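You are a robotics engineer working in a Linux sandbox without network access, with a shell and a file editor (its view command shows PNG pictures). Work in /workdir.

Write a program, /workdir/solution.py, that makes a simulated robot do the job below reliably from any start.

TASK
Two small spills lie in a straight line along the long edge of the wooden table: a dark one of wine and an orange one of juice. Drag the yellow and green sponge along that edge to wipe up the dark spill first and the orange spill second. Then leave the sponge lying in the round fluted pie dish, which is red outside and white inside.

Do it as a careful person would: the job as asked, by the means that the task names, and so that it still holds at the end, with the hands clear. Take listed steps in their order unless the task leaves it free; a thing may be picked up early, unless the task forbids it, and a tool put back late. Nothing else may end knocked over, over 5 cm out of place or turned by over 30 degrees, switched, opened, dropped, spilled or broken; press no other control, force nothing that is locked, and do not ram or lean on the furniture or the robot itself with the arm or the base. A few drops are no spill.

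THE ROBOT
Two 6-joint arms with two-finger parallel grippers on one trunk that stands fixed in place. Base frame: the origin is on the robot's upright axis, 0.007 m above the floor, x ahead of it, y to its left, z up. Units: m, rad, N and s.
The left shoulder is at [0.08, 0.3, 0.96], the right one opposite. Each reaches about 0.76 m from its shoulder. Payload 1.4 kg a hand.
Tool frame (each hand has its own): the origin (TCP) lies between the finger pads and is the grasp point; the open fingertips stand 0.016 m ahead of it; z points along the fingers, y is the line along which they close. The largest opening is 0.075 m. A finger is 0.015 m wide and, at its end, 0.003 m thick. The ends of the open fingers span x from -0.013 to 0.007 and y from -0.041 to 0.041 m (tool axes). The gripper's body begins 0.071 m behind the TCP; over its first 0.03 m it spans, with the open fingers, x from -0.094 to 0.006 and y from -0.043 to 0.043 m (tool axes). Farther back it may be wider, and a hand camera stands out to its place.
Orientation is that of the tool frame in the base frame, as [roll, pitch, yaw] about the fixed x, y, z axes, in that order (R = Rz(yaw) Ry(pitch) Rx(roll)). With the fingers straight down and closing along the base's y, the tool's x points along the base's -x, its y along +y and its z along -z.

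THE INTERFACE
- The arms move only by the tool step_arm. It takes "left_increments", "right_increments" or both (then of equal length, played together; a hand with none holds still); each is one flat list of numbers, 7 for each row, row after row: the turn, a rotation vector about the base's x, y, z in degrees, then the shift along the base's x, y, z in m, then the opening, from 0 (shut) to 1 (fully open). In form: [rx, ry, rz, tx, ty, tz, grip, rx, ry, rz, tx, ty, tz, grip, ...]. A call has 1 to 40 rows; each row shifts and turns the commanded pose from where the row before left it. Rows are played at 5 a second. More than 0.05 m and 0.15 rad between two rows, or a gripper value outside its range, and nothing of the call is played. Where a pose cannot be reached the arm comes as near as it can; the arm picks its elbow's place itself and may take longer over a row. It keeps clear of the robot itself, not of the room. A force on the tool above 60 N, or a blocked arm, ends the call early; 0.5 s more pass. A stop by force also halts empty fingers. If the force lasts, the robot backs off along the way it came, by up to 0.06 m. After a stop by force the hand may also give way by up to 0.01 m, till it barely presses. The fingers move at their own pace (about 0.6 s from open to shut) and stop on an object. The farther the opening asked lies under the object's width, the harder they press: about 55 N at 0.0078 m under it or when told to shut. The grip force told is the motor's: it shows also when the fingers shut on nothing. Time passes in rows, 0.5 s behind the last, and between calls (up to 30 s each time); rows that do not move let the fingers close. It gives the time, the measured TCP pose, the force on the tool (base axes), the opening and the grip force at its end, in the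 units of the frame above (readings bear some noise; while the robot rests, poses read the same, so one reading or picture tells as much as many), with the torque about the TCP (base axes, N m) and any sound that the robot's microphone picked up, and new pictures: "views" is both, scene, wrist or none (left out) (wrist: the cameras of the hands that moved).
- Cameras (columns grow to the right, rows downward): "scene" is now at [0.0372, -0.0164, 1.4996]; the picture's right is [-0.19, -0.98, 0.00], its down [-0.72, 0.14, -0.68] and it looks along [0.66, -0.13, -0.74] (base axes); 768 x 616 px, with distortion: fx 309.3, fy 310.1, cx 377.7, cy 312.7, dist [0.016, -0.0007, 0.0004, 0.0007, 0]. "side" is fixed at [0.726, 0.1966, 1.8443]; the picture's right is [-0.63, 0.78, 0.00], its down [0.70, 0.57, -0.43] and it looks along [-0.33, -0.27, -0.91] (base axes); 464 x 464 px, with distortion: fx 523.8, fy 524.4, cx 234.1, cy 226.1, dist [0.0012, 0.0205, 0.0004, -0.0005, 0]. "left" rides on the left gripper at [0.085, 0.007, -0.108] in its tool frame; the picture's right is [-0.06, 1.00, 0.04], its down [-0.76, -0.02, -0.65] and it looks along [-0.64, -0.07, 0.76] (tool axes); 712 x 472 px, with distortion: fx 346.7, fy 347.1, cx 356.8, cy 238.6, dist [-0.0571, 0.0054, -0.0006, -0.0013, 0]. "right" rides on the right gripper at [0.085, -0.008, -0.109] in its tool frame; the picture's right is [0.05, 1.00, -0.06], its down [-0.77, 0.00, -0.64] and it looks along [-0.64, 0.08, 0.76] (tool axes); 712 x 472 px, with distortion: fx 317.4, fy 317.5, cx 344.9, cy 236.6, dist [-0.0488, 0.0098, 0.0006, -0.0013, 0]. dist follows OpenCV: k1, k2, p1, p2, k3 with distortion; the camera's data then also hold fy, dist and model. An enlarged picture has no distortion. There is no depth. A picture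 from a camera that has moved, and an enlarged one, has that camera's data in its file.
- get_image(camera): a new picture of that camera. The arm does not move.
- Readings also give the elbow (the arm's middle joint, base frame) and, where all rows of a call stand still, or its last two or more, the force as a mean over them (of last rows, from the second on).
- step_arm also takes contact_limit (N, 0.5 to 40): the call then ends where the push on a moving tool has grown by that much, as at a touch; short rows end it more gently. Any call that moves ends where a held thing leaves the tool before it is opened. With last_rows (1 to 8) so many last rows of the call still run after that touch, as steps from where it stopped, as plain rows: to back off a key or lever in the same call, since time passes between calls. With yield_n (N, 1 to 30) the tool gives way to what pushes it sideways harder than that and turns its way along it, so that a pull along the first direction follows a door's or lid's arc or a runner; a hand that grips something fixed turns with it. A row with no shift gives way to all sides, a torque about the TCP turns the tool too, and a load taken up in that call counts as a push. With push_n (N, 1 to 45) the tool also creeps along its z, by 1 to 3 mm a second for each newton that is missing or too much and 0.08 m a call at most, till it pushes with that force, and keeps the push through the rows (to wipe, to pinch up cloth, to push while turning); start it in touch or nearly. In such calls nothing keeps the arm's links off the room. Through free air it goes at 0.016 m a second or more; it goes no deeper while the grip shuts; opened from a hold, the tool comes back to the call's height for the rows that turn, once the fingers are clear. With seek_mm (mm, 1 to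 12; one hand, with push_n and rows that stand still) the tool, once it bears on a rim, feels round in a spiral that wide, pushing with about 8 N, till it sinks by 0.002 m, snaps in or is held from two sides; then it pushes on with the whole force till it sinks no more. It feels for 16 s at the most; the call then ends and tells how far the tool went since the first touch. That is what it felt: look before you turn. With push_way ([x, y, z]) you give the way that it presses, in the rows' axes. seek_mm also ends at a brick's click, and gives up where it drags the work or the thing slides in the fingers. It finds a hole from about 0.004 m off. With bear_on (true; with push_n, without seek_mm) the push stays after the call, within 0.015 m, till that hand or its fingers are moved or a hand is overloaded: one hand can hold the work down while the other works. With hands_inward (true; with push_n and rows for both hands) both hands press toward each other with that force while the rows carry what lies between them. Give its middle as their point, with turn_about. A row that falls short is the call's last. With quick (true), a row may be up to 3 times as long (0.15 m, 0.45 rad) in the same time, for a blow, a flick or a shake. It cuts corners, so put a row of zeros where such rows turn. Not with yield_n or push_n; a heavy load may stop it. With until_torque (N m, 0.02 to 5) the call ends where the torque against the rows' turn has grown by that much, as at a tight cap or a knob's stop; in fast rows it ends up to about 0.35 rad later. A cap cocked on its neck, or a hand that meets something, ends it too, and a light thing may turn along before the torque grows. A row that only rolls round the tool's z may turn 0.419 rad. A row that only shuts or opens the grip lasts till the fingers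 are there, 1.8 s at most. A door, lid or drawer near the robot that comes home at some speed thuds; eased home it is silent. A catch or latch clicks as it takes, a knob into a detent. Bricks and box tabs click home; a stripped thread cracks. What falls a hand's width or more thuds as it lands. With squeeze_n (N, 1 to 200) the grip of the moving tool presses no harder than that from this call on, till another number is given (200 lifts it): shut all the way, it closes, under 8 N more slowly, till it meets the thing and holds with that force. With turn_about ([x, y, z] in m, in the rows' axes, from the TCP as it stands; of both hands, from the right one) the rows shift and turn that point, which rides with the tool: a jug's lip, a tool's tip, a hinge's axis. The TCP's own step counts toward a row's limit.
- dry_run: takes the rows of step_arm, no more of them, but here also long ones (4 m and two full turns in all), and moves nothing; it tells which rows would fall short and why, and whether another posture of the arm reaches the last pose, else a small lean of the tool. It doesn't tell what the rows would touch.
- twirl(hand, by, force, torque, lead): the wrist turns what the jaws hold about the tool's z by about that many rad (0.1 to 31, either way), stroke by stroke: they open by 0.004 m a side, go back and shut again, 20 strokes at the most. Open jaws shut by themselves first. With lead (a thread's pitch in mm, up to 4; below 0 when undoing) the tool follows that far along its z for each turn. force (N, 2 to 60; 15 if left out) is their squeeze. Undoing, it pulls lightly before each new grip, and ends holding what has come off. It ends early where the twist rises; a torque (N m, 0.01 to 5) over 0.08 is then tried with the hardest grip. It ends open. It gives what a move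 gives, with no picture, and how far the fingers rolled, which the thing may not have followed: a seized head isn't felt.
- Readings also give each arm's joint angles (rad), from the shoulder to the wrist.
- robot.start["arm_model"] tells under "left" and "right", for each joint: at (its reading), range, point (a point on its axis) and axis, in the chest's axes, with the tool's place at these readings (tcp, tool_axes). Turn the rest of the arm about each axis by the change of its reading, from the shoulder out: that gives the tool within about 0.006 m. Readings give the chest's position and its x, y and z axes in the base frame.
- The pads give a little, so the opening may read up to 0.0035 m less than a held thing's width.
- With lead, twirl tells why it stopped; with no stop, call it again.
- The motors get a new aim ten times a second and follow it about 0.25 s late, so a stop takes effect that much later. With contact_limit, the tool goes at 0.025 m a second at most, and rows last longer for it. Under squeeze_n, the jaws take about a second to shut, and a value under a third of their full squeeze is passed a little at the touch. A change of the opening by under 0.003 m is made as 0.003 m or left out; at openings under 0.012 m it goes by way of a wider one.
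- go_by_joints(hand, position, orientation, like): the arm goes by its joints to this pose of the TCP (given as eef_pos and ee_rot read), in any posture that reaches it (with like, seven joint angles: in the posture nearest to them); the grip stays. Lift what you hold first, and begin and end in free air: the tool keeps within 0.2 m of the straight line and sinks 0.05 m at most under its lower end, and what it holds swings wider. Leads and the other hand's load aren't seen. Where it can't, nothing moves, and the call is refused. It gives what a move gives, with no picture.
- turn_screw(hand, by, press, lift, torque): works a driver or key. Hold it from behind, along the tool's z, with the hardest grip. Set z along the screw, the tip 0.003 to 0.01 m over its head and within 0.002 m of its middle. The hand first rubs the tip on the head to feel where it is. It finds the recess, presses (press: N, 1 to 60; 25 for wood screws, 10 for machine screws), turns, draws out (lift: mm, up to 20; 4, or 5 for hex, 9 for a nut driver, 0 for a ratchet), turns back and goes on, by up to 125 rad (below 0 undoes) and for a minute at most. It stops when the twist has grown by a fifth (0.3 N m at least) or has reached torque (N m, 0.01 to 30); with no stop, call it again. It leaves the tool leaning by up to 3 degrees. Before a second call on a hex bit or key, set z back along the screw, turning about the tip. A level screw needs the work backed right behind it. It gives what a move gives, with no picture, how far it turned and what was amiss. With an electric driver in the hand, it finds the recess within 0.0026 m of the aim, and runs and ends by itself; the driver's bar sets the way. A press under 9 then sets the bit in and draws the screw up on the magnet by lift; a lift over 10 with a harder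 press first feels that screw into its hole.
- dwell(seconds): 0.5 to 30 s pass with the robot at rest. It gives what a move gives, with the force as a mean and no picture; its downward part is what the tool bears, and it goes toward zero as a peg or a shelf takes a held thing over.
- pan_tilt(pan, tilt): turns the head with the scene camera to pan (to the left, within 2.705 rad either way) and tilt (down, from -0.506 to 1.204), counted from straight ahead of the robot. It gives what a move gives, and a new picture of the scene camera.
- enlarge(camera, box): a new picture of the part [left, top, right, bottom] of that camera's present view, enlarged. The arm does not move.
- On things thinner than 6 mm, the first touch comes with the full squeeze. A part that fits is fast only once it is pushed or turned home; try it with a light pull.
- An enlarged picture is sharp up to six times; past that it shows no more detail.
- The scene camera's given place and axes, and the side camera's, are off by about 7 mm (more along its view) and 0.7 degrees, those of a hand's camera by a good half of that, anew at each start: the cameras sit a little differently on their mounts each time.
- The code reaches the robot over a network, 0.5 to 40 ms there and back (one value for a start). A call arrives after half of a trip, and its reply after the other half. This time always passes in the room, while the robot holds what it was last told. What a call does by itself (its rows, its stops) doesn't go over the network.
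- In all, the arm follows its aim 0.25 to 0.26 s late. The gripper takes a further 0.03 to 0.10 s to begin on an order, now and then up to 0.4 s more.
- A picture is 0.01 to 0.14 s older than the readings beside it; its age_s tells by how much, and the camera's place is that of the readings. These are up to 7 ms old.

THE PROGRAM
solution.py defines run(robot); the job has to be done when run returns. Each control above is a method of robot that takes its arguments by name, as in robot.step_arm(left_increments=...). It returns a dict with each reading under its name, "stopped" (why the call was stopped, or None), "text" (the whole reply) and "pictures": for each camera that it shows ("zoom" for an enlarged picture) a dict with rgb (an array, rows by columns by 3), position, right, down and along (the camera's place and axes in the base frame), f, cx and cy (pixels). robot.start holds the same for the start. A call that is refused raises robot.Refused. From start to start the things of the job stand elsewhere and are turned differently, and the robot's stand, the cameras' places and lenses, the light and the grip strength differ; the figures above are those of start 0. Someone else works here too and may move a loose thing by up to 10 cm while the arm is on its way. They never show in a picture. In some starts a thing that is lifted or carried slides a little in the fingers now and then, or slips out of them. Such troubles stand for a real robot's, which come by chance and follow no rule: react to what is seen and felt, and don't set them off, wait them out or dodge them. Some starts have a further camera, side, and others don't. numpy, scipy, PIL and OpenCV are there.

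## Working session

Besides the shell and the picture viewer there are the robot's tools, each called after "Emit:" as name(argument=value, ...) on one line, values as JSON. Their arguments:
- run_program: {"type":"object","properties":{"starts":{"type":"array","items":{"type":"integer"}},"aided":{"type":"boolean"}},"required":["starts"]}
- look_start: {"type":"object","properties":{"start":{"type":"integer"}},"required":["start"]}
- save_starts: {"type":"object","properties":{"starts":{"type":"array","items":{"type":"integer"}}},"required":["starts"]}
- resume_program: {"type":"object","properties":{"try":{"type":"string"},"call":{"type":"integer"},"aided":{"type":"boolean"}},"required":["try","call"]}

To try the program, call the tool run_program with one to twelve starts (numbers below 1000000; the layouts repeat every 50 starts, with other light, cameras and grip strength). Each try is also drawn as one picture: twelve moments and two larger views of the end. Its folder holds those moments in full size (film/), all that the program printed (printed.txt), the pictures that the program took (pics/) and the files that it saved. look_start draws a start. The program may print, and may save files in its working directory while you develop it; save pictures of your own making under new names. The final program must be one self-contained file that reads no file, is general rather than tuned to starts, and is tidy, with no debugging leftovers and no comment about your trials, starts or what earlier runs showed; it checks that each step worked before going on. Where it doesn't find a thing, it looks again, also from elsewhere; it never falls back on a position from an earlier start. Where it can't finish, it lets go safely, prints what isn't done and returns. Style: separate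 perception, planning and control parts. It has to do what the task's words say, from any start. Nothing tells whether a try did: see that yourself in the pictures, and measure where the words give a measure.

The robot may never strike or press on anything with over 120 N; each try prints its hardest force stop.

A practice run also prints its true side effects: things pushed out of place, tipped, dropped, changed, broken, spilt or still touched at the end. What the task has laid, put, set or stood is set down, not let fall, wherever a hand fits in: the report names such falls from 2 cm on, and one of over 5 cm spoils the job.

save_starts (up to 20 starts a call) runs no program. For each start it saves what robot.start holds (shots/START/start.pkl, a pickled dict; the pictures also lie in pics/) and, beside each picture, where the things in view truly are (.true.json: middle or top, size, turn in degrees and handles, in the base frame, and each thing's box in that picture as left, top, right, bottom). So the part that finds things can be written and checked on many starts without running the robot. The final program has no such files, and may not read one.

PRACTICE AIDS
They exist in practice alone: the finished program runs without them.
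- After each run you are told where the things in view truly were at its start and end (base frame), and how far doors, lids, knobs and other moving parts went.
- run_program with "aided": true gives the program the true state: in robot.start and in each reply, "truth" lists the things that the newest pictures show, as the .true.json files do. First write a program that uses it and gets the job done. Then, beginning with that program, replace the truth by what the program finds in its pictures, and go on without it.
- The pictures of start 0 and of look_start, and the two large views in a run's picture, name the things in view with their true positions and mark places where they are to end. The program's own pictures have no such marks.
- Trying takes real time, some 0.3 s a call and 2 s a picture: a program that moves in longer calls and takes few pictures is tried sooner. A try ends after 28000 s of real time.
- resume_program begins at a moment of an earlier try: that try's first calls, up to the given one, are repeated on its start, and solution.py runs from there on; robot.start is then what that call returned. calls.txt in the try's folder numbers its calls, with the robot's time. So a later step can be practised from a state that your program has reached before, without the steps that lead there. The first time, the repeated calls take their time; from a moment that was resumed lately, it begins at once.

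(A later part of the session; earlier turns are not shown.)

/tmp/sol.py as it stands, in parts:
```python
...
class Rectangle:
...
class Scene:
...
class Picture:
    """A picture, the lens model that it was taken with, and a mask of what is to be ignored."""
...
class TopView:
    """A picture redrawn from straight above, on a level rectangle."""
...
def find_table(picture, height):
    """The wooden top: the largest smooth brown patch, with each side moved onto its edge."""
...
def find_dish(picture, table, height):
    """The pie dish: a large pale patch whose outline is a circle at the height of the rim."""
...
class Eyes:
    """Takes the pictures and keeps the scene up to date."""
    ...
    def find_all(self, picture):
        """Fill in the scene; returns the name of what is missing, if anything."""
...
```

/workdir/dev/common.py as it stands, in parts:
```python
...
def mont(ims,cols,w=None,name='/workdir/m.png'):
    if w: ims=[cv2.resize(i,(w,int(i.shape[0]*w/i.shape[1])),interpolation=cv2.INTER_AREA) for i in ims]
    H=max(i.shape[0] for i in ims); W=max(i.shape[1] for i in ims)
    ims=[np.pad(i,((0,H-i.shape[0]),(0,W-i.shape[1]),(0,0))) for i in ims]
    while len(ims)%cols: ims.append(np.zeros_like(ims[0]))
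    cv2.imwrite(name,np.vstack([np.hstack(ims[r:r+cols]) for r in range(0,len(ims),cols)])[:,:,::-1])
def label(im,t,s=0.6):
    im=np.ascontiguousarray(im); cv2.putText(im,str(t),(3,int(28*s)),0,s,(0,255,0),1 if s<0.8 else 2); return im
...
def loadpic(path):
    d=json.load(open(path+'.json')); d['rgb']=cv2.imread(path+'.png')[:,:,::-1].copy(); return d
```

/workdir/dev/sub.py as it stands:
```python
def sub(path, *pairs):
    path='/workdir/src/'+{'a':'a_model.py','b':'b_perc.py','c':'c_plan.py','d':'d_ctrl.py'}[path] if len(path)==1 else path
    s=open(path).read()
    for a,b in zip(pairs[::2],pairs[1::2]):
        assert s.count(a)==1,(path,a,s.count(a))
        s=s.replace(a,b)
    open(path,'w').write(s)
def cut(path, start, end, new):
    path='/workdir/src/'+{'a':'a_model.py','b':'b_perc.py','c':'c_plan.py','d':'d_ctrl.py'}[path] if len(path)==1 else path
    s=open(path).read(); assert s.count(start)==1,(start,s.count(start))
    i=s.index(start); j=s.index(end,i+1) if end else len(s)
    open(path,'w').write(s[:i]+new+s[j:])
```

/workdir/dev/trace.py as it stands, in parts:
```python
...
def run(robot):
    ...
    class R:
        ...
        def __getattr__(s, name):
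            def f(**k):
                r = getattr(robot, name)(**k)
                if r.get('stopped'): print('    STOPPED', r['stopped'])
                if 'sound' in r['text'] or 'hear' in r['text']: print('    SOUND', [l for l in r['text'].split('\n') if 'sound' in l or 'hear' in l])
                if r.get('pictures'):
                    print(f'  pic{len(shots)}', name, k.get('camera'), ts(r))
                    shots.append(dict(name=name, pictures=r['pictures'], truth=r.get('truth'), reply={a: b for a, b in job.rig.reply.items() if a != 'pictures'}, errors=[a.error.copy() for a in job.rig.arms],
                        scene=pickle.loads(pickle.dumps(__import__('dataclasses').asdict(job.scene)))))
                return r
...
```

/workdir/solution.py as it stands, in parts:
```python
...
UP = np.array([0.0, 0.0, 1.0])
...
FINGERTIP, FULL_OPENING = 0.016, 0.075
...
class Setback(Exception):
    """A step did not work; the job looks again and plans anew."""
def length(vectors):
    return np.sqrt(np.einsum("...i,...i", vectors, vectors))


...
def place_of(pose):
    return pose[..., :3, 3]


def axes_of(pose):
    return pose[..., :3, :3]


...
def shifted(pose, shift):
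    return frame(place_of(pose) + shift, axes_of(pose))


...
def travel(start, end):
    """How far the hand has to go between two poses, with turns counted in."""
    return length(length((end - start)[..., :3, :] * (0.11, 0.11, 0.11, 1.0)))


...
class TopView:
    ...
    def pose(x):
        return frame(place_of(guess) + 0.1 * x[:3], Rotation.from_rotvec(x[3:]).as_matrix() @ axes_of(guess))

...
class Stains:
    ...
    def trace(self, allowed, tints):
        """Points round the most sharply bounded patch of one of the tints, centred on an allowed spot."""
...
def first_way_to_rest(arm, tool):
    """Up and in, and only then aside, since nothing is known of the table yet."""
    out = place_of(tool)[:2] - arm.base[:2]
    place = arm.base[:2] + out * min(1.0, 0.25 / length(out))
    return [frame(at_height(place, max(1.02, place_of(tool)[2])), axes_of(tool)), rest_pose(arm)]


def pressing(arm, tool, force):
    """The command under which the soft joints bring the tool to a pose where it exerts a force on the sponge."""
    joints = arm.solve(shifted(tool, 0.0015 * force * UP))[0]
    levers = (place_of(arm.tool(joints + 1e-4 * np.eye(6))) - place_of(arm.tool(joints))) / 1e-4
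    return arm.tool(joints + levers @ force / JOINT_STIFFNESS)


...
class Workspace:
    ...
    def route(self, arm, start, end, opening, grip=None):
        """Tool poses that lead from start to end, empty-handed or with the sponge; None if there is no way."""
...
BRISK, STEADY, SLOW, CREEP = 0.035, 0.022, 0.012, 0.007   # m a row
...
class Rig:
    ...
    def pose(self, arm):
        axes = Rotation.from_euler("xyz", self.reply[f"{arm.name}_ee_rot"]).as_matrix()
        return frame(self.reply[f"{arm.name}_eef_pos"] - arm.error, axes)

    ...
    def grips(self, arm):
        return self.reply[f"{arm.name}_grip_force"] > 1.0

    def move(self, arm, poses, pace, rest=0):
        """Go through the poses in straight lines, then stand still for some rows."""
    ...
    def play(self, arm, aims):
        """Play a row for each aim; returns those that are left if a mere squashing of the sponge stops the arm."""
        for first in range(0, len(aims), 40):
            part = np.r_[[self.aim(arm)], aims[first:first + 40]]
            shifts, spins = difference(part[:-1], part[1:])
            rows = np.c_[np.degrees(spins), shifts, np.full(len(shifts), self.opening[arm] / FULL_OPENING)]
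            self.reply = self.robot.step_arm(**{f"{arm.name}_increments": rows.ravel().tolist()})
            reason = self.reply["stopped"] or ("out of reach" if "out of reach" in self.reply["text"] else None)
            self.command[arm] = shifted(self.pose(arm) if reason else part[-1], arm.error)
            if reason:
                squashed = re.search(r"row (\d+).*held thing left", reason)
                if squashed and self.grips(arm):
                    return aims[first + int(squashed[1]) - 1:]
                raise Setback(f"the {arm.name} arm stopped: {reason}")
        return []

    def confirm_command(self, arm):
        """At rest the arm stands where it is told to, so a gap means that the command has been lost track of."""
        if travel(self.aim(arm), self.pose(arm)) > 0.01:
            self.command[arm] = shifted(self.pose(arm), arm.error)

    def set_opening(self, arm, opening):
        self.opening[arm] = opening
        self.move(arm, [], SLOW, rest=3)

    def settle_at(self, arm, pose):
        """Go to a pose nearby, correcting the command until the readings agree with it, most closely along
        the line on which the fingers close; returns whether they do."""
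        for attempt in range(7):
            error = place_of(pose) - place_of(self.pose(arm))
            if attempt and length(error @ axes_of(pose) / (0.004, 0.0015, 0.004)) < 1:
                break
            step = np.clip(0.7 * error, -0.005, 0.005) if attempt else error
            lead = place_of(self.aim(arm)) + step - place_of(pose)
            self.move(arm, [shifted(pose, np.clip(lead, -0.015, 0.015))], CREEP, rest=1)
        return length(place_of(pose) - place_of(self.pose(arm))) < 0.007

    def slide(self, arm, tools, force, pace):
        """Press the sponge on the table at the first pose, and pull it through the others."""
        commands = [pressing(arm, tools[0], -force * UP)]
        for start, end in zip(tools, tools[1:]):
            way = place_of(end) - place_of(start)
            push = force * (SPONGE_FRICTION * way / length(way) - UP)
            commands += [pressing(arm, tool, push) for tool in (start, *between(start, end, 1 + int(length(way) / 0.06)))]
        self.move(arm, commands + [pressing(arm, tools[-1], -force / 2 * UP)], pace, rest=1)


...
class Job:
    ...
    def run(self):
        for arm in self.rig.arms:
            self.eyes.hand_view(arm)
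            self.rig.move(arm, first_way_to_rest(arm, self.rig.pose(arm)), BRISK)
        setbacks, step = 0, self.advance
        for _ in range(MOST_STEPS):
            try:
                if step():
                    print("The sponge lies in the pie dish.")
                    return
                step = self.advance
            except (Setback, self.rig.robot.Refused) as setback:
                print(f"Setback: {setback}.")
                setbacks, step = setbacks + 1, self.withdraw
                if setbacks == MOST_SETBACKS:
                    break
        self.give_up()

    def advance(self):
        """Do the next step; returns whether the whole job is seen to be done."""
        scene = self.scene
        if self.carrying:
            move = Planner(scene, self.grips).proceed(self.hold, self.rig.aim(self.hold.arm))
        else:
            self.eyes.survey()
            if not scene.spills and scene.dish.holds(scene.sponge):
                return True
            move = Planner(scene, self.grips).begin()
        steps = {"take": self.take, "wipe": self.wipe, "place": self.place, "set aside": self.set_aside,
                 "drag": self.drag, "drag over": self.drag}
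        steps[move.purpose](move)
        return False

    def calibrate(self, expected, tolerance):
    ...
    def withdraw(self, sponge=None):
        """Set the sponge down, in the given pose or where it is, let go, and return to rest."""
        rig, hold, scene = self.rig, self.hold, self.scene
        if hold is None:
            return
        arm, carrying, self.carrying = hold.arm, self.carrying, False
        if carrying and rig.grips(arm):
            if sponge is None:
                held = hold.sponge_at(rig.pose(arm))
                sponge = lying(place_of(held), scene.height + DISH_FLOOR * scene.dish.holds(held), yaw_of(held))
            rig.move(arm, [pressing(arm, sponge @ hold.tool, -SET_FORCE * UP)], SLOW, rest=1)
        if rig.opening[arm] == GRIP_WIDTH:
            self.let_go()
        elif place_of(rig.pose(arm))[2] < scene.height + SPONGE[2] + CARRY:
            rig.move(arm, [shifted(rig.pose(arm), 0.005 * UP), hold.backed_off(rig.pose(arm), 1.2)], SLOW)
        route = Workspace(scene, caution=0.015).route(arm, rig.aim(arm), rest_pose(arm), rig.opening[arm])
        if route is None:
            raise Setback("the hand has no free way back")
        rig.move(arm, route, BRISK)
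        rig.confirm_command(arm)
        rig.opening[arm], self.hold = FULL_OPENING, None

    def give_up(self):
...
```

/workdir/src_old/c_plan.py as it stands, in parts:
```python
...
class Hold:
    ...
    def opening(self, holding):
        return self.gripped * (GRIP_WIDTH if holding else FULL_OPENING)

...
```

View /workdir/m.png

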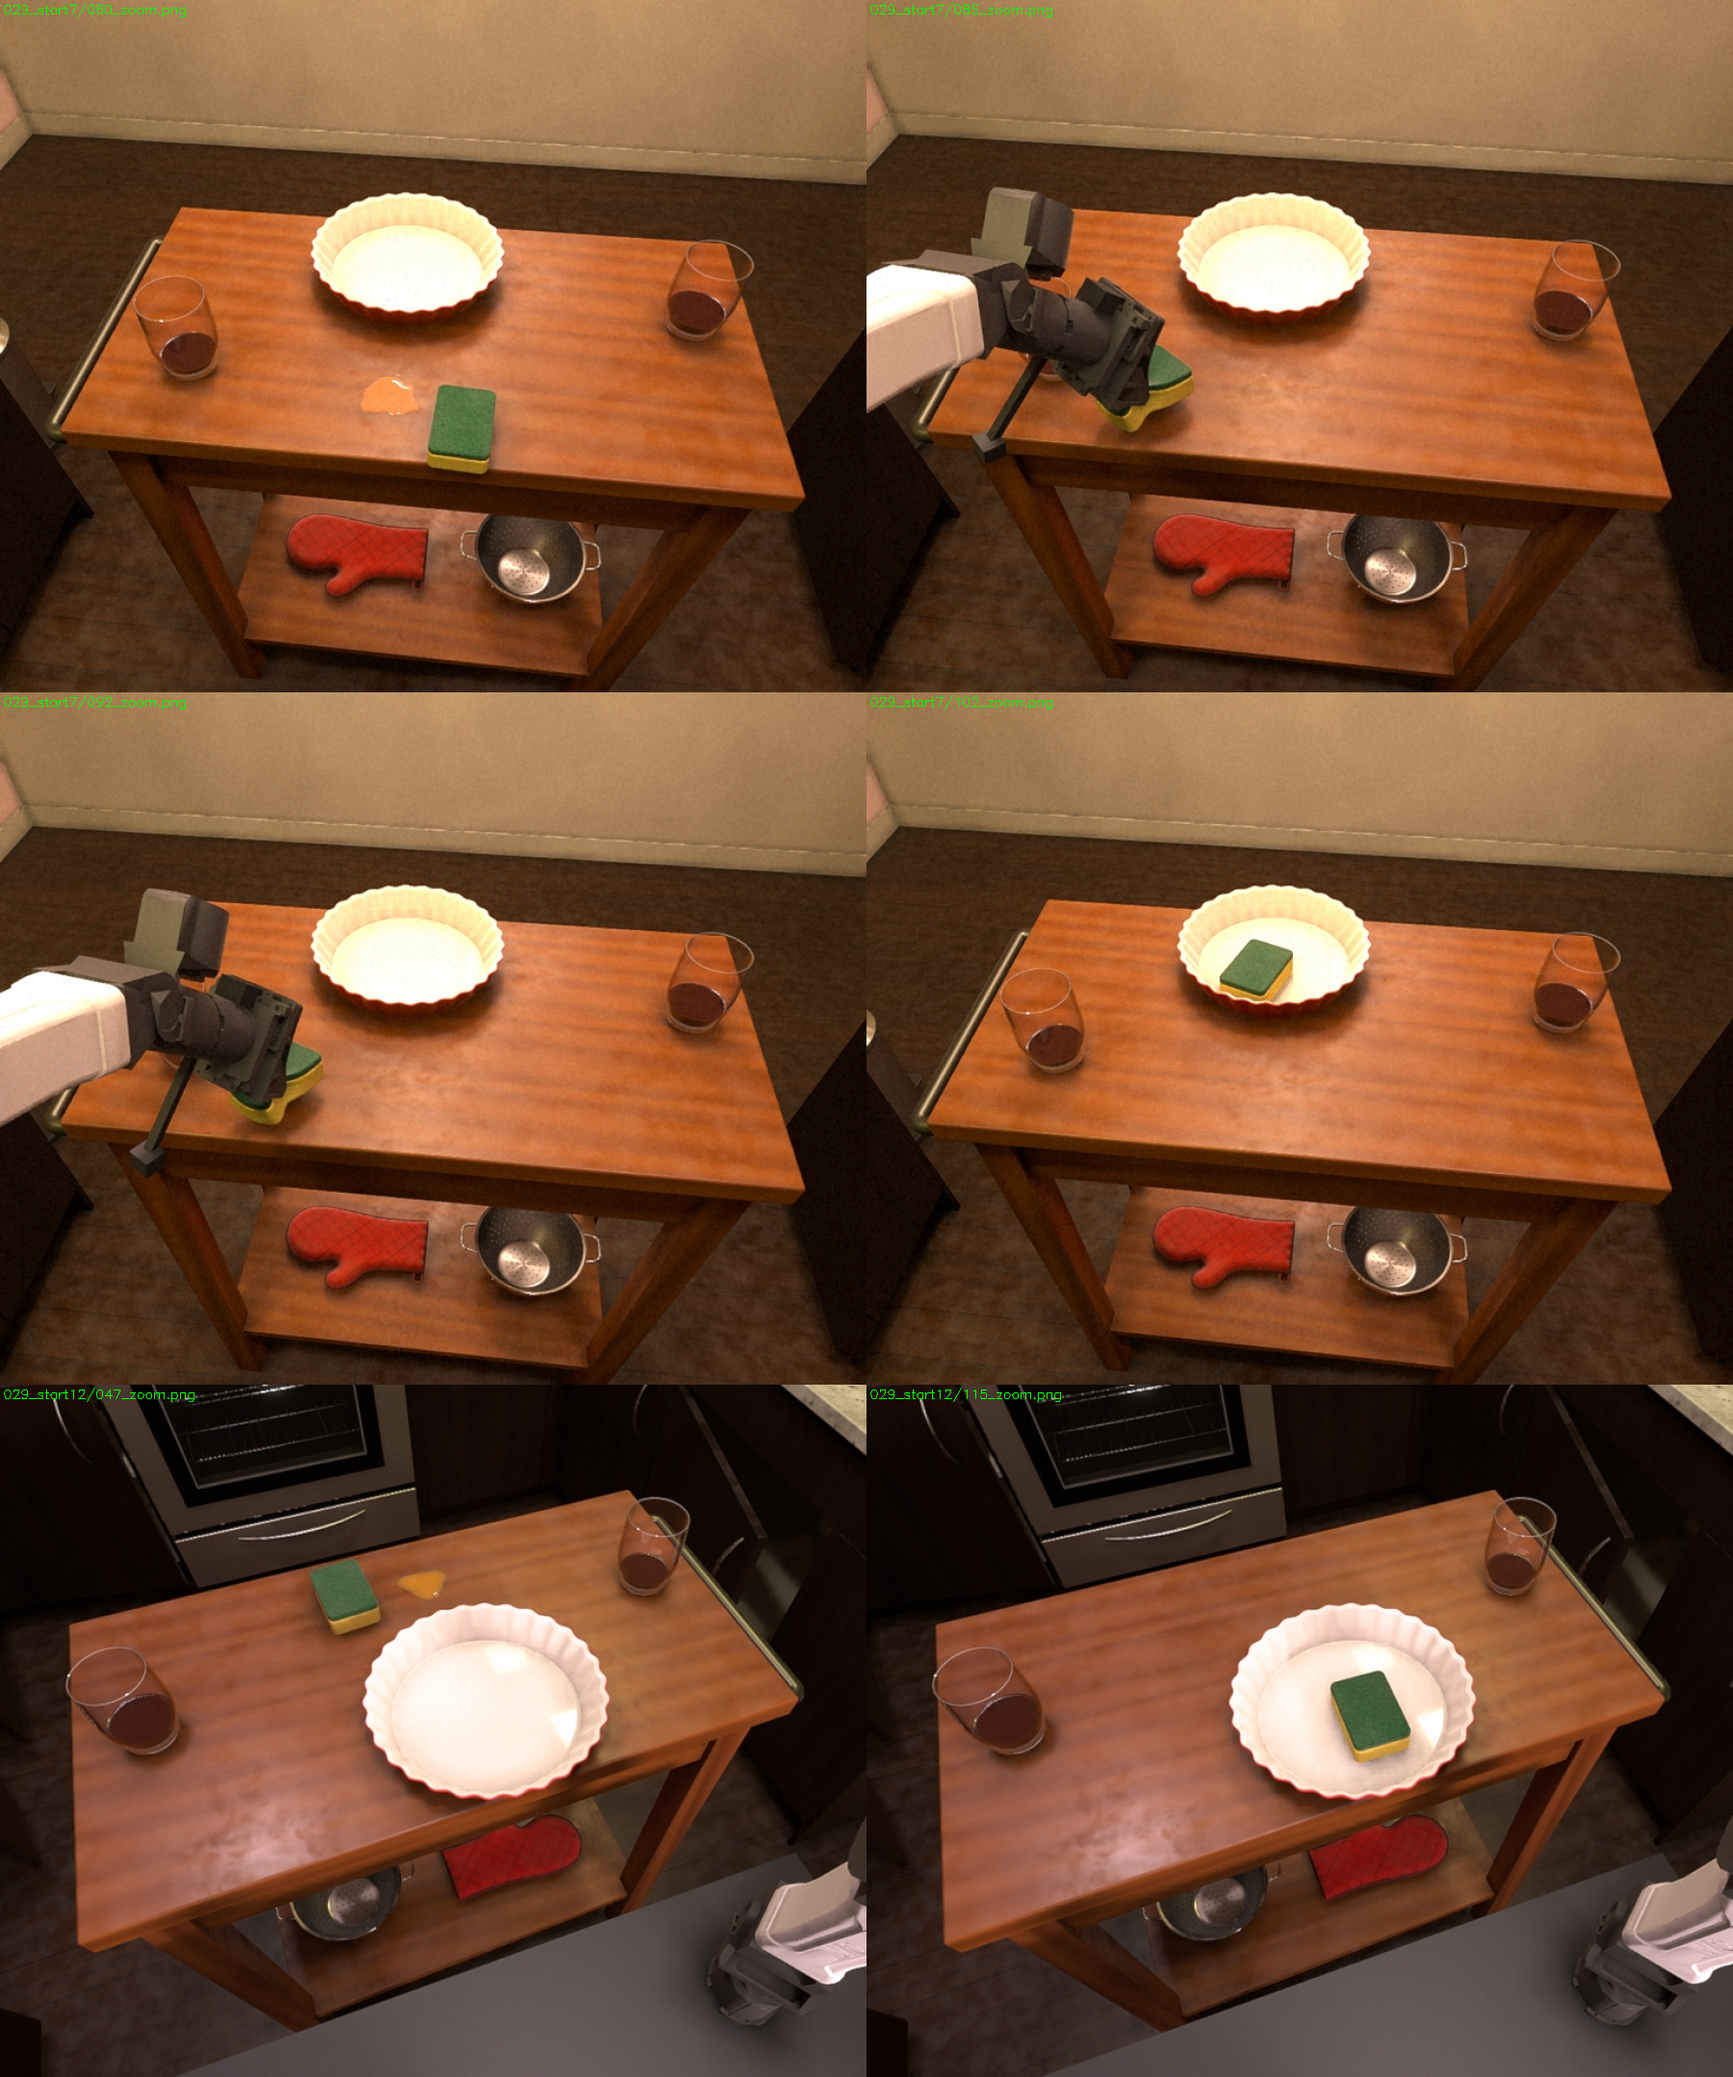

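```bash
cd /workdir && for n in 12 2 7 8; do awk '/^drag/{p=1} /^take/{p=0} p' runs/029_start$n/log.txt | grep -v "scene sponge\|spill vis" | cut -c1-150; done | head -90
```

```text
drag over Rpin(45,54,-70) (0.631,0.088,0.900,1) (0.658,0.040,0.900,1) (0.660,-0.066,0.900,1) via (0.605,-0.116,1.056,122) (0.605,-0.116,1.056,122) (0.
    t=49.8 right at [ 0.628 -0.011  1.015] err [ 0. -0.  6.] rot [ 0.2 -0.2  0.5] F [-6.6, -2.8, -1.8] w 0.0749 0.2
  pic10 enlarge scene truth [0.612, 0.086, 0.921] 1 top 0.937 
  pic11 get_image right truth [0.612, 0.086, 0.921] 1 top 0.937 
  measured (0.609,0.088,0.929,1) expected (0.631,0.088,0.900,1) error so far [0. 0. 0.]
    t=52.0 right at [0.619 0.099 0.979] err [-2.  0.  6.] rot [ 0.2 -0.6  0.4] F [-7.1, -6.0, -2.2] w 0.0 39.8
    t=53.3 right at [0.622 0.1   0.963] err [-2.  1.  8.] rot [ 0.3 -0.4  0.3] F [0.6, 1.4, 2.2] w 0.0 39.3
    t=54.2 right at [0.621 0.099 0.96 ] err [-2.  1.  7.] rot [ 0.2 -0.2  0.3] F [1.5, 0.5, 2.3] w 0.0 39.6
  pic12 get_image right truth [0.612, 0.086, 0.921] 1 top 0.937 
  measured (0.633,0.094,0.891,1) expected (0.631,0.088,0.900,1) error so far [-0.022 -0.     0.029]
    t=63.8 right at [ 0.652 -0.047  0.938] err [ 7. 10. 17.] rot [ 1.8 -3.2  1.4] F [3.7, 1.4, 0.6] w 0.0 39.7
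    t=65.7 right at [ 0.652 -0.046  0.968] err [ -0.   2. -13.] rot [-0.4  1.1  0.3] F [0.3, 0.7, -3.4] w 0.0 39.7
    t=70.5 right at [ 0.224 -0.508  1.039] err [ 1.  3. -1.] rot [-0.3  0.2  0.2] F [-2.1, 3.9, -5.0] w 0.0 39.4
  pic13 enlarge scene truth [0.648, -0.047, 0.921] 6 top 0.937 
drag over Lpin(-15,54,-88) (0.664,-0.046,0.900,5) (0.664,-0.045,0.900,5) (0.663,0.033,0.900,5) via (0.216,0.504,1.061,55) (0.491,0.025,1.038,78) (0.62
    t=78.4 left at [ 0.625 -0.007  1.042] err [-2. -1. 10.] rot [-0.4 -1.   0.3] F [-3.7, 1.0, 0.4] w 0.0746 0.1
  pic14 enlarge scene truth [0.648, -0.047, 0.921] 6 top 0.937 
    t=80.3 left at [ 0.651 -0.063  0.976] err [-2.  3.  2.] rot [-0.2  0.6  0.5] F [-7.0, 5.1, -0.5] w 0.0 36.5
    t=81.7 left at [ 0.656 -0.067  0.971] err [ 0.  3. 11.] rot [-0.7 -0.4  0.5] F [-2.2, 1.2, 1.1] w 0.0 36.4
    t=82.6 left at [ 0.654 -0.067  0.962] err [0. 3. 7.] rot [-0.6 -0.2  0.3] F [-0.5, 0.0, 0.8] w 0.0 37.1
  pic15 get_image left truth [0.648, -0.047, 0.921] 6 top 0.937 
  measured (0.666,-0.048,0.898,5) expected (0.664,-0.046,0.900,5) error so far [-0.013  0.001 -0.001]
    t=89.0 left at [0.651 0.005 0.935] err [  5. -11.  14.] rot [-2.3 -2.7 -0.4] F [6.1, -3.5, 1.6] w 0.0 36.8
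    t=90.7 left at [0.65  0.004 0.963] err [ -1.  -0. -14.] rot [0.1 1.  0.1] F [-2.0, -0.4, -4.6] w 0.0 36.5
    t=95.9 left at [0.213 0.505 1.06 ] err [-1. -1. -3.] rot [-0.5 -0.1  0.3] F [-0.6, -3.3, -4.2] w 0.0 36.4
  pic16 enlarge scene truth [0.649, 0.017, 0.921] 3 top 0.937 
drag over Lpin(-0,54,-88) (0.667,0.019,0.900,3) (0.661,0.001,0.900,3) (0.663,-0.061,0.900,3) via (0.340,0.486,1.071,60) (0.526,0.112,1.108,63) (0.605,
    t=103.9 left at [0.602 0.039 1.065] err [-3.  3. -0.] rot [0.3 0.2 0.4] F [-6.0, 2.2, -2.1] w 0.0749 0.0
  pic17 enlarge scene truth [0.649, 0.017, 0.921] 3 top 0.937 
    t=106.2 left at [0.656 0.036 0.979] err [-1. -0.  6.] rot [-0.4 -0.5 -0.1] F [-3.3, 2.3, -0.1] w 0.0 39.2
    t=107.5 left at [0.657 0.034 0.965] err [-1. -1. 10.] rot [-0.4 -0.5 -0.1] F [-0.7, 0.0, 3.6] w 0.0 39.9
    t=108.4 left at [0.658 0.035 0.962] err [ 0. -1.  9.] rot [-0.4 -0.6 -0.1] F [0.4, 0.2, 1.5] w 0.0 39.0
  pic18 get_image left truth [0.649, 0.017, 0.921] 3 top 0.937 
  measured (0.666,0.021,0.897,3) expected (0.667,0.019,0.900,3) error so far [-0.011 -0.001 -0.003]
    t=115.1 left at [ 0.655 -0.042  0.939] err [ 7. -0. 18.] rot [-1.7 -2.6  1. ] F [-4.4, 4.6, 1.1] w 0.0 39.0
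    t=116.8 left at [ 0.655 -0.039  0.964] err [  0.   2. -17.] rot [0.7 1.  0.5] F [-7.1, 4.2, -3.5] w 0.0 39.5
    t=121.8 left at [0.215 0.501 1.062] err [ 1. -2. -5.] rot [-0.2 -0.1  0.6] F [2.0, -0.4, -0.2] w 0.0 39.5
  pic19 enlarge scene truth [0.653, -0.057, 0.921] 4 top 0.937 
The wine is wiped up.
drag over Rpin(15,45,88) (0.670,-0.056,0.900,4) (0.666,-0.070,0.900,4) (0.669,-0.226,0.900,4) via (0.299,-0.483,1.036,115) (0.299,-0.483,1.036,115) (0
    t=129.1 right at [ 0.625 -0.112  1.027] err [-1. -3.  3.] rot [-0.5 -0.2 -0.3] F [-6.1, -1.7, -0.9] w 0.0746 0.0
  pic20 enlarge scene truth [0.653, -0.057, 0.921] 4 top 0.937 
    t=131.1 right at [ 0.66  -0.035  0.98 ] err [-1.  0.  5.] rot [ 0.8 -0.5 -0.1] F [-13.4, -5.7, -3.8] w 0.0 38.0
    t=132.4 right at [ 0.662 -0.035  0.967] err [0. 1. 9.] rot [ 0.5 -0.5 -0.1] F [1.0, 0.6, 0.0] w 0.0 37.6
    t=133.3 right at [ 0.661 -0.035  0.96 ] err [0. 1. 4.] rot [ 0.3 -0.1 -0. ] F [-4.7, -2.2, 0.0] w 0.0 37.5
    t=134.3 right at [ 0.661 -0.036  0.96 ] err [0. 1. 3.] rot [ 0.3 -0.2 -0.1] F [-2.9, -1.3, -1.0] w 0.0 38.0
    t=135.2 right at [ 0.661 -0.035  0.96 ] err [0. 1. 1.] rot [ 0.2 -0.1 -0. ] F [-4.9, -1.5, -1.6] w 0.0 37.7
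    t=136.1 right at [ 0.662 -0.035  0.966] err [1. 1. 5.] rot [ 0.4 -0.5 -0. ] F [-6.2, -2.6, -2.5] w 0.0 37.6
    t=137.0 right at [ 0.661 -0.035  0.964] err [2. 2. 5.] rot [ 0.3 -0.4 -0. ] F [2.6, 0.9, 1.4] w 0.0 37.7
  pic21 get_image right truth [0.653, -0.057, 0.921] 4 top 0.937 
  measured (0.672,-0.061,0.899,4) expected (0.670,-0.056,0.900,4) error so far [-0.02   0.005  0.02 ]
    t=146.9 right at [ 0.663 -0.198  0.936] err [ 8.  8. 10.] rot [ 1.1 -2.5  0.9] F [0.8, 0.8, 1.4] w 0.0 37.7
    t=148.7 right at [ 0.664 -0.196  0.974] err [ 2.  2. -5.] rot [0.2 0.2 0.2] F [-2.3, 0.4, -1.2] w 0.0 37.5
    t=152.7 right at [ 0.224 -0.503  1.04 ] err [ 3.  2. -1.] rot [-0.2 -0.1  0.3] F [-0.7, 0.4, -1.4] w 0.0 37.7
  pic22 enlarge scene truth [0.661, -0.215, 0.921] 3 top 0.937 
The juice is wiped up.
drag Rpin(15,35,-88) (0.547,-0.135,0.900,108) (0.500,-0.115,0.900,108) (0.452,-0.094,0.900,108) via (0.203,-0.505,1.060,125) (0.203,-0.505,1.060,125) 
    t=14.8 right at [ 0.488 -0.21   1.006] err [-1. -3.  2.] rot [-0.2 -0.1 -0.5] F [-4.3, -1.0, -1.0] w 0.075 0.0
  pic4 enlarge scene truth [0.538, -0.132, 0.923] 107 top 0.939 
  pic5 get_image right truth [0.538, -0.132, 0.923] 107 top 0.939 
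  measured (0.542,-0.128,0.911,106) expected (0.547,-0.135,0.900,108) error so far [0. 0. 0.]
    t=16.9 right at [ 0.564 -0.154  0.981] err [-1. -2.  4.] rot [ 0.4 -0.2  0.5] F [-4.7, -3.9, -2.5] w 0.0 41.2
    t=18.2 right at [ 0.568 -0.15   0.97 ] err [ 1. -1. 10.] rot [ 0.6 -0.5  0.5] F [-0.1, 0.0, 2.2] w 0.0 41.6
    t=19.1 right at [ 0.566 -0.15   0.964] err [ 1. -0.  7.] rot [ 0.5 -0.1  0.5] F [0.2, -0.3, 3.3] w 0.0 41.7
  pic6 get_image right truth [0.538, -0.132, 0.923] 107 top 0.939 
  measured (0.542,-0.138,0.898,105) expected (0.547,-0.135,0.900,108) error so far [-0.005  0.007  0.011]
    t=25.6 right at [ 0.477 -0.112  0.941] err [11.  1.  8.] rot [ 0.1 -2.6 -0.6] F [1.2, -0.7, -0.5] w 0.0 42.0
    t=27.3 right at [ 0.477 -0.112  0.976] err [ 0. -0. -7.] rot [-1.   0.8 -0.3] F [1.0, 0.4, -3.0] w 0.0 41.9
    t=31.8 right at [ 0.214 -0.509  1.054] err [ 0. -1.  3.] rot [-0.4  0.2  0.3] F [-2.0, 3.5, -5.3] w 0.0 41.8
  pic7 enlarge scene truth [0.453, -0.096, 0.923] 108 top 0.939 
drag Rpin(15,54,88) (0.686,-0.053,0.900,24) (0.641,-0.058,0.900,24) (0.595,-0.063,0.900,24) via (0.203,-0.505,1.060,125) (0.203,-0.505,1.060,125) (0.6
    t=13.4 right at [ 0.635 -0.086  1.053] err [-5. -2.  2.] rot [-0.   0.3  0.3] F [-7.4, -2.5, -2.4] w 0.075 0.1
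  pic4 enlarge scene truth [0.678, -0.058, 0.926] 23 top 0.941 
  pic5 get_image right truth [0.678, -0.058, 0.926] 23 top 0.941 
  measured (0.690,-0.059,0.897,23) expected (0.686,-0.053,0.900,24) error so far [0. 0. 0.]
    t=15.4 right at [ 0.699 -0.053  0.976] err [-3. -3.  2.] rot [ 0.1  0.6 -0.1] F [-14.3, -5.7, -1.9] w 0.0 45.0
    t=16.7 right at [ 0.704 -0.049  0.963] err [-2. -2.  4.] rot [0.2 0.3 0. ] F [-8.5, -3.5, -0.2] w 0.0 44.8
    t=17.7 right at [ 0.705 -0.049  0.964] err [ 0. -2.  6.] rot [ 0.4  0.  -0. ] F [0.8, 0.8, 2.4] w 0.0 44.8
    t=18.6 right at [ 0.704 -0.051  0.953] err [ 1. -2. -3.] rot [ 0.2  0.7 -0.1] F [4.2, 1.0, 0.7] w 0.0 44.6
    t=19.5 right at [ 0.702 -0.048  0.952] err [-0. -1. -9.] rot [ 0.   0.8 -0. ] F [1.7, -0.3, -2.0] w 0.0 44.0
    t=20.4 right at [ 0.702 -0.049  0.953] err [ -1.  -0. -13.] rot [-0.1  1.   0. ] F [6.3, 2.2, -0.7] w 0.0 44.3
    t=21.3 right at [ 0.702 -0.049  0.959] err [ -1.   0. -12.] rot [-0.1  1.   0. ] F [-0.9, -0.2, -1.5] w 0.0 44.3
    t=22.3 right at [ 0.702 -0.049  0.96 ] err [ -1.   1. -12.] rot [-0.   0.8  0. ] F [-1.7, -0.6, -2.3] w 0.0 44.3
  pic6 get_image right truth [0.678, -0.058, 0.926] 23 top 0.941 
  measured (0.678,-0.052,0.901,23) expected (0.686,-0.053,0.900,24) error so far [ 0.005 -0.006 -0.003]
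    t=29.5 right at [ 0.615 -0.061  0.933] err [ 8.  2. 11.] rot [ 1.6 -2.8 -0.3] F [2.7, 0.6, 0.0] w 0.0 44.7
    t=31.2 right at [ 0.614 -0.061  0.964] err [ -1.  -1. -12.] rot [-0.2  1.1 -0.3] F [-1.0, -1.5, -3.3] w 0.0 44.6
    t=35.4 right at [ 0.205 -0.497  1.06 ] err [-1.  2. -2.] rot [-0.1 -0.3 -0. ] F [-0.3, 2.8, -4.1] w 0.0 43.9
  pic7 enlarge scene truth [0.584, -0.063, 0.926] 25 top 0.941 
drag Rpin(-0,45,-88) (0.604,-0.233,0.900,116) (0.572,-0.250,0.900,116) (0.541,-0.268,0.900,116) via (0.203,-0.505,1.060,125) (0.203,-0.505,1.060,125) 
```

```bash
cd /workdir/dev && python - <<'E'
from sub import *
cut('d','''            reason = self.reply["stopped"] or''','''    def set_opening''','''            self.command[arm] = shifted(part[-1], arm.error)
            reason = self.reply["stopped"] or ("it does not follow" if travel(part[-1], self.pose(arm)) > 0.08 else None)
            if reason:
                self.command_outright(arm, self.pose(arm))
                squashed = re.search(r"row (\\d+).*held thing left", reason)
                if squashed and self.grips(arm):
                    return aims[first + int(squashed[1]) - 1:]
                raise Setback(f"the {arm.name} arm stopped: {reason}")
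        return []

    def command_outright(self, arm, pose):
        """Rows only change the command, and a stop shifts it; naming a pose close by makes it known again."""
        self.command[arm] = target = shifted(pose, arm.error)
        try:
            self.reply = self.robot.go_by_joints(
                hand=arm.name, position=place_of(target).tolist(), like=list(self.reply[f"{arm.name}_joint angles"]),
                orientation=Rotation.from_matrix(axes_of(target)).as_euler("xyz").tolist())
        except self.robot.Refused:
            self.command[arm] = shifted(self.pose(arm), arm.error)

    def go_to_rest(self, arm, route):
        self.move(arm, route, BRISK)
        self.command_outright(arm, route[-1])
        self.opening[arm] = FULL_OPENING

''')
sub('d','''            if attempt and length(error @ axes_of(pose) / (0.004, 0.0015, 0.004)) < 1:
                break
''','''            if attempt and length(error @ axes_of(pose) / (0.004, 0.0015, 0.004)) < 0.75 + 0.25 * attempt:
                return True
''','''        return length(place_of(pose) - place_of(self.pose(arm))) < 0.007
''','''        return False
''','for attempt in range(7):','for attempt in range(8):',
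'''        self.move(arm, commands + [pressing(arm, tools[-1], -force / 2 * UP)], pace, rest=1)
''','''        self.move(arm, commands, pace, rest=1)
        self.move(arm, [pressing(arm, tools[-1], -force / 2 * UP)], pace)
''','''            self.rig.move(arm, first_way_to_rest(arm, self.rig.pose(arm)), BRISK)
''','''            self.rig.go_to_rest(arm, first_way_to_rest(arm, self.rig.pose(arm)))
''','''        rig.move(arm, route, BRISK)
        rig.confirm_command(arm)
        rig.opening[arm], self.hold = FULL_OPENING, None
''','''        rig.go_to_rest(arm, route)
        self.hold = None
''')
sub('/workdir/dev/trace.py',"                if r.get('stopped'): print('    STOPPED', r['stopped'])\n","                if r.get('stopped'): print('    STOPPED', r['stopped']); brief.append('(stop)')\n                if 'out of reach' in r['text']: print('    REACH', [l for l in r['text'].split('\\n') if 'reach' in l]); brief.append('(reach)')\n",
"                r = getattr(robot, name)(**k)\n","                try: r = getattr(robot, name)(**k)\n                except robot.Refused as e: print('    REFUSED', name, e); brief.append('(refused)'); raise\n",
"print('    SOUND', [l for l in r['text'].split('\\n') if 'sound' in l or 'hear' in l])","print('    SOUND', [l for l in r['text'].split('\\n') if 'sound' in l or 'hear' in l]); brief.append('(sound)')")
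E
cd .. && cat src/*.py dev/trace.py > solution.py && python -c "import solution"
```

```text
(no output)
```

Emit:
run_program(starts=[10,11,13,14,15,16,17,19,20,21,22,24], aided=true)

```text
start 10: the program ran to its end; ended at 122 s after 74 calls; force stops 0; side effects: none; picture: runs/032_start10/film.png
truly, at the start (base frame, m): sponge middle [0.523, -0.086, 0.924]; pie dish middle [0.644, 0.215, 0.93], turned 96.0 degrees; wine glass middle [0.529, 0.399, 0.96], turned 83.0 degrees; wine glass middle [0.637, -0.197, 0.96], turned 86.0 degrees
truly, at the end (base frame, m): sponge middle [0.607, 0.23, 0.931]; pie dish middle [0.644, 0.215, 0.93], turned 96.0 degrees; wine glass middle [0.529, 0.399, 0.96], turned 83.0 degrees
Rgrip42/0 (stop) wipe:wine aside Lgrip42/0 wipe:juice (stop) (stop) place

start 11: the program ran to its end; ended at 109 s after 57 calls; force stops 0; side effects: none; picture: runs/032_start11/film.png
truly, at the start (base frame, m): sponge middle [0.735, -0.146, 0.922]; pie dish middle [0.675, 0.07, 0.929], turned -3.0 degrees; wine glass middle [0.581, 0.341, 0.958], turned 128.0 degrees; wine glass middle [0.681, -0.334, 0.958], turned 84.0 degrees
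truly, at the end (base frame, m): sponge middle [0.639, 0.044, 0.929]; pie dish middle [0.676, 0.07, 0.929], turned -3.0 degrees; wine glass middle [0.581, 0.341, 0.958], turned 128.0 degrees
Rpin(-0,62,88) Rgrip42/20 wipe:wine wipe:juice place (reach)

start 13: the program ran to its end; ended at 116 s after 61 calls; force stops 0; side effects: none; picture: runs/032_start13/film.png
truly, at the start (base frame, m): sponge middle [0.656, -0.087, 0.907]; pie dish middle [0.701, 0.132, 0.915], turned -173.0 degrees; wine glass middle [0.581, -0.215, 0.943], turned 119.0 degrees; wine glass middle [0.54, 0.456, 0.943], turned 93.0 degrees
truly, at the end (base frame, m): sponge middle [0.686, 0.14, 0.914]; pie dish middle [0.701, 0.132, 0.915], turned -173.0 degrees; wine glass middle [0.54, 0.456, 0.943], turned 93.0 degrees
Lpin(-45,62,88) Lgrip42/0 wipe:wine wipe:juice place

start 14: the program ran to its end; ended at 147 s after 86 calls; force stops 0; side effects: none; picture: runs/032_start14/film.png
truly, at the start (base frame, m): sponge middle [0.585, -0.057, 0.908]; pie dish middle [0.665, 0.153, 0.916], turned 106.0 degrees; wine glass middle [0.441, 0.394, 0.944], turned 71.0 degrees; wine glass middle [0.594, -0.204, 0.944], turned 66.0 degrees
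truly, at the end (base frame, m): sponge middle [0.63, 0.152, 0.915]; pie dish middle [0.665, 0.153, 0.916], turned 106.0 degrees; wine glass middle [0.441, 0.394, 0.944], turned 71.0 degrees
Lgrip42/20 [the sponge is not between the fingers] Rpin(-0,54,-88) Lgrip42/20 wipe:wine wipe:juice place

start 15: the program ran to its end; ended at 112 s after 62 calls; force stops 0; side effects: none; picture: runs/032_start15/film.png
truly, at the start (base frame, m): sponge middle [0.727, -0.054, 0.926]; pie dish middle [0.671, 0.163, 0.933], turned -171.0 degrees; wine glass middle [0.435, 0.407, 0.962], turned 115.0 degrees; wine glass middle [0.585, -0.191, 0.962], turned 45.0 degrees
truly, at the end (base frame, m): sponge middle [0.648, 0.174, 0.933]; pie dish middle [0.671, 0.163, 0.933], turned -171.0 degrees; wine glass middle [0.435, 0.407, 0.962], turned 115.0 degrees
Rpin(-15,68,88) Lgrip42/20 wipe:wine wipe:juice place

start 16: the program ran to its end; ended at 107 s after 59 calls; force stops 0; side effects: none; picture: runs/032_start16/film.png
truly, at the start (base frame, m): sponge middle [0.61, -0.056, 0.912]; pie dish middle [0.706, 0.171, 0.918], turned -28.0 degrees; wine glass middle [0.576, 0.382, 0.948], turned 65.0 degrees; wine glass middle [0.639, -0.225, 0.948], turned 84.0 degrees
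truly, at the end (base frame, m): sponge middle [0.668, 0.18, 0.919]; pie dish middle [0.706, 0.171, 0.918], turned -28.0 degrees; wine glass middle [0.576, 0.382, 0.948], turned 65.0 degrees
Rpin(-0,54,-88) Lgrip42/20 wipe:wine wipe:juice place

start 17: the program ran to its end; ended at 182 s after 95 calls; force stops 0; side effects: none; picture: runs/032_start17/film.png
truly, at the start (base frame, m): sponge middle [0.748, -0.079, 0.911]; pie dish middle [0.666, 0.19, 0.917], turned 164.0 degrees; wine glass middle [0.535, 0.352, 0.948], turned 64.0 degrees; wine glass middle [0.675, -0.191, 0.948], turned 75.0 degrees
truly, at the end (base frame, m): sponge middle [0.63, 0.2, 0.918]; pie dish middle [0.666, 0.19, 0.917], turned 164.0 degrees; wine glass middle [0.535, 0.352, 0.948], turned 64.0 degrees
Rpin(-15,73,88) [the hand has no room at the sponge] [no hand can get to the sponge and go on with it] [no hand can get to the sponge and go on with it] Rpin(-30,73,88) [the hand has no room at the sponge] Rpin(-15,73,88) Rgrip42/0 wipe:wine aside Lgrip42/0 wipe:juice place

start 19: the program ran to its end; ended at 113 s after 62 calls; force stops 0; side effects: none; picture: runs/032_start19/film.png
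truly, at the start (base frame, m): sponge middle [0.673, -0.159, 0.919]; pie dish middle [0.68, 0.078, 0.924], turned -97.0 degrees; wine glass middle [0.444, 0.284, 0.956], turned 141.0 degrees; wine glass middle [0.717, -0.359, 0.956], turned 42.0 degrees
truly, at the end (base frame, m): sponge middle [0.637, 0.05, 0.926]; pie dish middle [0.68, 0.078, 0.924], turned -97.0 degrees; wine glass middle [0.444, 0.284, 0.956], turned 141.0 degrees
Rpin(-0,54,88) Rgrip42/20 wipe:wine wipe:juice place (reach)

start 20: the program ran to its end; ended at 81 s after 45 calls; force stops 0; side effects: none; picture: runs/032_start20/film.png
truly, at the start (base frame, m): sponge middle [0.603, -0.155, 0.922]; pie dish middle [0.66, 0.085, 0.928], turned -98.0 degrees; wine glass middle [0.525, 0.305, 0.958], turned 147.0 degrees; wine glass middle [0.638, -0.284, 0.958], turned 119.0 degrees
truly, at the end (base frame, m): sponge middle [0.625, 0.068, 0.929]; pie dish middle [0.66, 0.085, 0.928], turned -98.0 degrees; wine glass middle [0.525, 0.305, 0.958], turned 147.0 degrees
Rgrip42/20 wipe:wine wipe:juice place

start 21: the program ran to its end; ended at 121 s after 72 calls; force stops 0; side effects: none; picture: runs/032_start21/film.png
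truly, at the start (base frame, m): sponge middle [0.589, -0.043, 0.923]; pie dish middle [0.639, 0.231, 0.93], turned -149.0 degrees; wine glass middle [0.482, 0.441, 0.959], turned 149.0 degrees; wine glass middle [0.686, -0.11, 0.959], turned 137.0 degrees
truly, at the end (base frame, m): sponge middle [0.608, 0.242, 0.93]; pie dish middle [0.639, 0.231, 0.93], turned -149.0 degrees; wine glass middle [0.482, 0.441, 0.959], turned 149.0 degrees
Rgrip42/20 wipe:wine aside Lgrip42/0 wipe:juice place

start 22: the program ran to its end; ended at 142 s after 81 calls; force stops 0; side effects: none; picture: runs/032_start22/film.png
truly, at the start (base frame, m): sponge middle [0.561, -0.029, 0.911]; pie dish middle [0.623, 0.23, 0.919], turned 91.0 degrees; wine glass middle [0.48, 0.469, 0.948], turned 45.0 degrees; wine glass middle [0.609, -0.14, 0.948], turned 152.0 degrees
truly, at the end (base frame, m): sponge middle [0.586, 0.232, 0.919]; pie dish middle [0.623, 0.23, 0.919], turned 91.0 degrees; wine glass middle [0.48, 0.469, 0.948], turned 45.0 degrees
Lpin(-30,54,88) Rgrip42/0 wipe:wine aside Lgrip35/0 wipe:juice place

start 24: the program ran to its end; ended at 174 s after 91 calls; force stops 0; side effects: none; picture: runs/032_start24/film.png
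truly, at the start (base frame, m): sponge middle [0.399, 0.057, 0.908]; pie dish middle [0.468, -0.215, 0.915], turned 89.0 degrees; wine glass middle [0.509, 0.204, 0.944], turned -90.0 degrees; wine glass middle [0.627, -0.379, 0.944], turned -83.0 degrees
truly, at the end (base frame, m): sponge middle [0.464, -0.221, 0.915]; pie dish middle [0.468, -0.215, 0.915], turned 89.0 degrees; wine glass middle [0.509, 0.204, 0.944], turned -90.0 degrees
Lgrip42/0 aside (reach) Rpin(60,54,-70):wine Rpin(-0,54,-88) Rgrip42/20 wipe:juice place
```

```bash
cd /workdir; cat > dev/ends.py <<'E'
# usage: ends.py runprefix...  -> first and last close-up of the spill strip, per run
from common import *
ims=[]
for pre in sys.argv[1:]:
  for r in sorted(glob.glob(f'/workdir/runs/{pre}*'),key=lambda s:int(s.split('start')[-1])):
    zs=sorted(glob.glob(r+'/pics/*_zoom.png')); ov=sorted(glob.glob(r+'/pics/*_scene.png'))[1]
    P=lambda f:Picture(loadpic(f[:-4]))
    sc=Scene(); sc.table=find_table(P(ov),0.9); p=P(zs[0]); sc.dish=find_dish(p,sc.table,0.9)
    E=Eyes.__new__(Eyes); E.scene=sc; E.find_all(p)
    a,b=[s.area for s in sc.spills]
    area=Rectangle((a.centre+b.centre)/2,a.yaw,np.array([0.16,0.06]))
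    v=[TopView(P(z),area,0.9,0.001).rgb for z in (zs[0],zs[-1])]
    d=TopView(P(zs[-1]),Rectangle(sc.dish.centre,a.yaw,np.array([0.15,0.15])),0.93,0.3/240).rgb[:240,:240]
    ims.append(label(np.hstack([np.vstack(v)[:240],d]),r.split('/')[-1],0.5))
mont(ims,3)
E
cd dev && python ends.py 032 029; cd ..; grep -h "STOPPED\|REACH" runs/032_start*/log.txt | cut -c1-250
```

```text
    STOPPED stopped in row 2 (right hand): the held thing left the tool; the commanded pose is now the measured one
    STOPPED stopped in row 1 (left hand): the held thing left the tool; the commanded pose is now the measured one
    STOPPED stopped in row 5 (left hand): the held thing left the tool; the commanded pose is now the measured one
    REACH ["right hand out of reach, approached as far as the arm can: row 1 (row 1: the arm can't take that pose from this posture; short by 0.0 m and 0.052 rad)"]
    REACH ["right hand out of reach, approached as far as the arm can: row 1 (row 1: the arm can't take that pose from this posture; short by 0.0 m and 0.07 rad)"]
    REACH ["left hand out of reach, approached as far as the arm can: row 1 (row 1: the arm can't take that pose from this posture; short by 0.0 m and 0.052 rad)"]
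```

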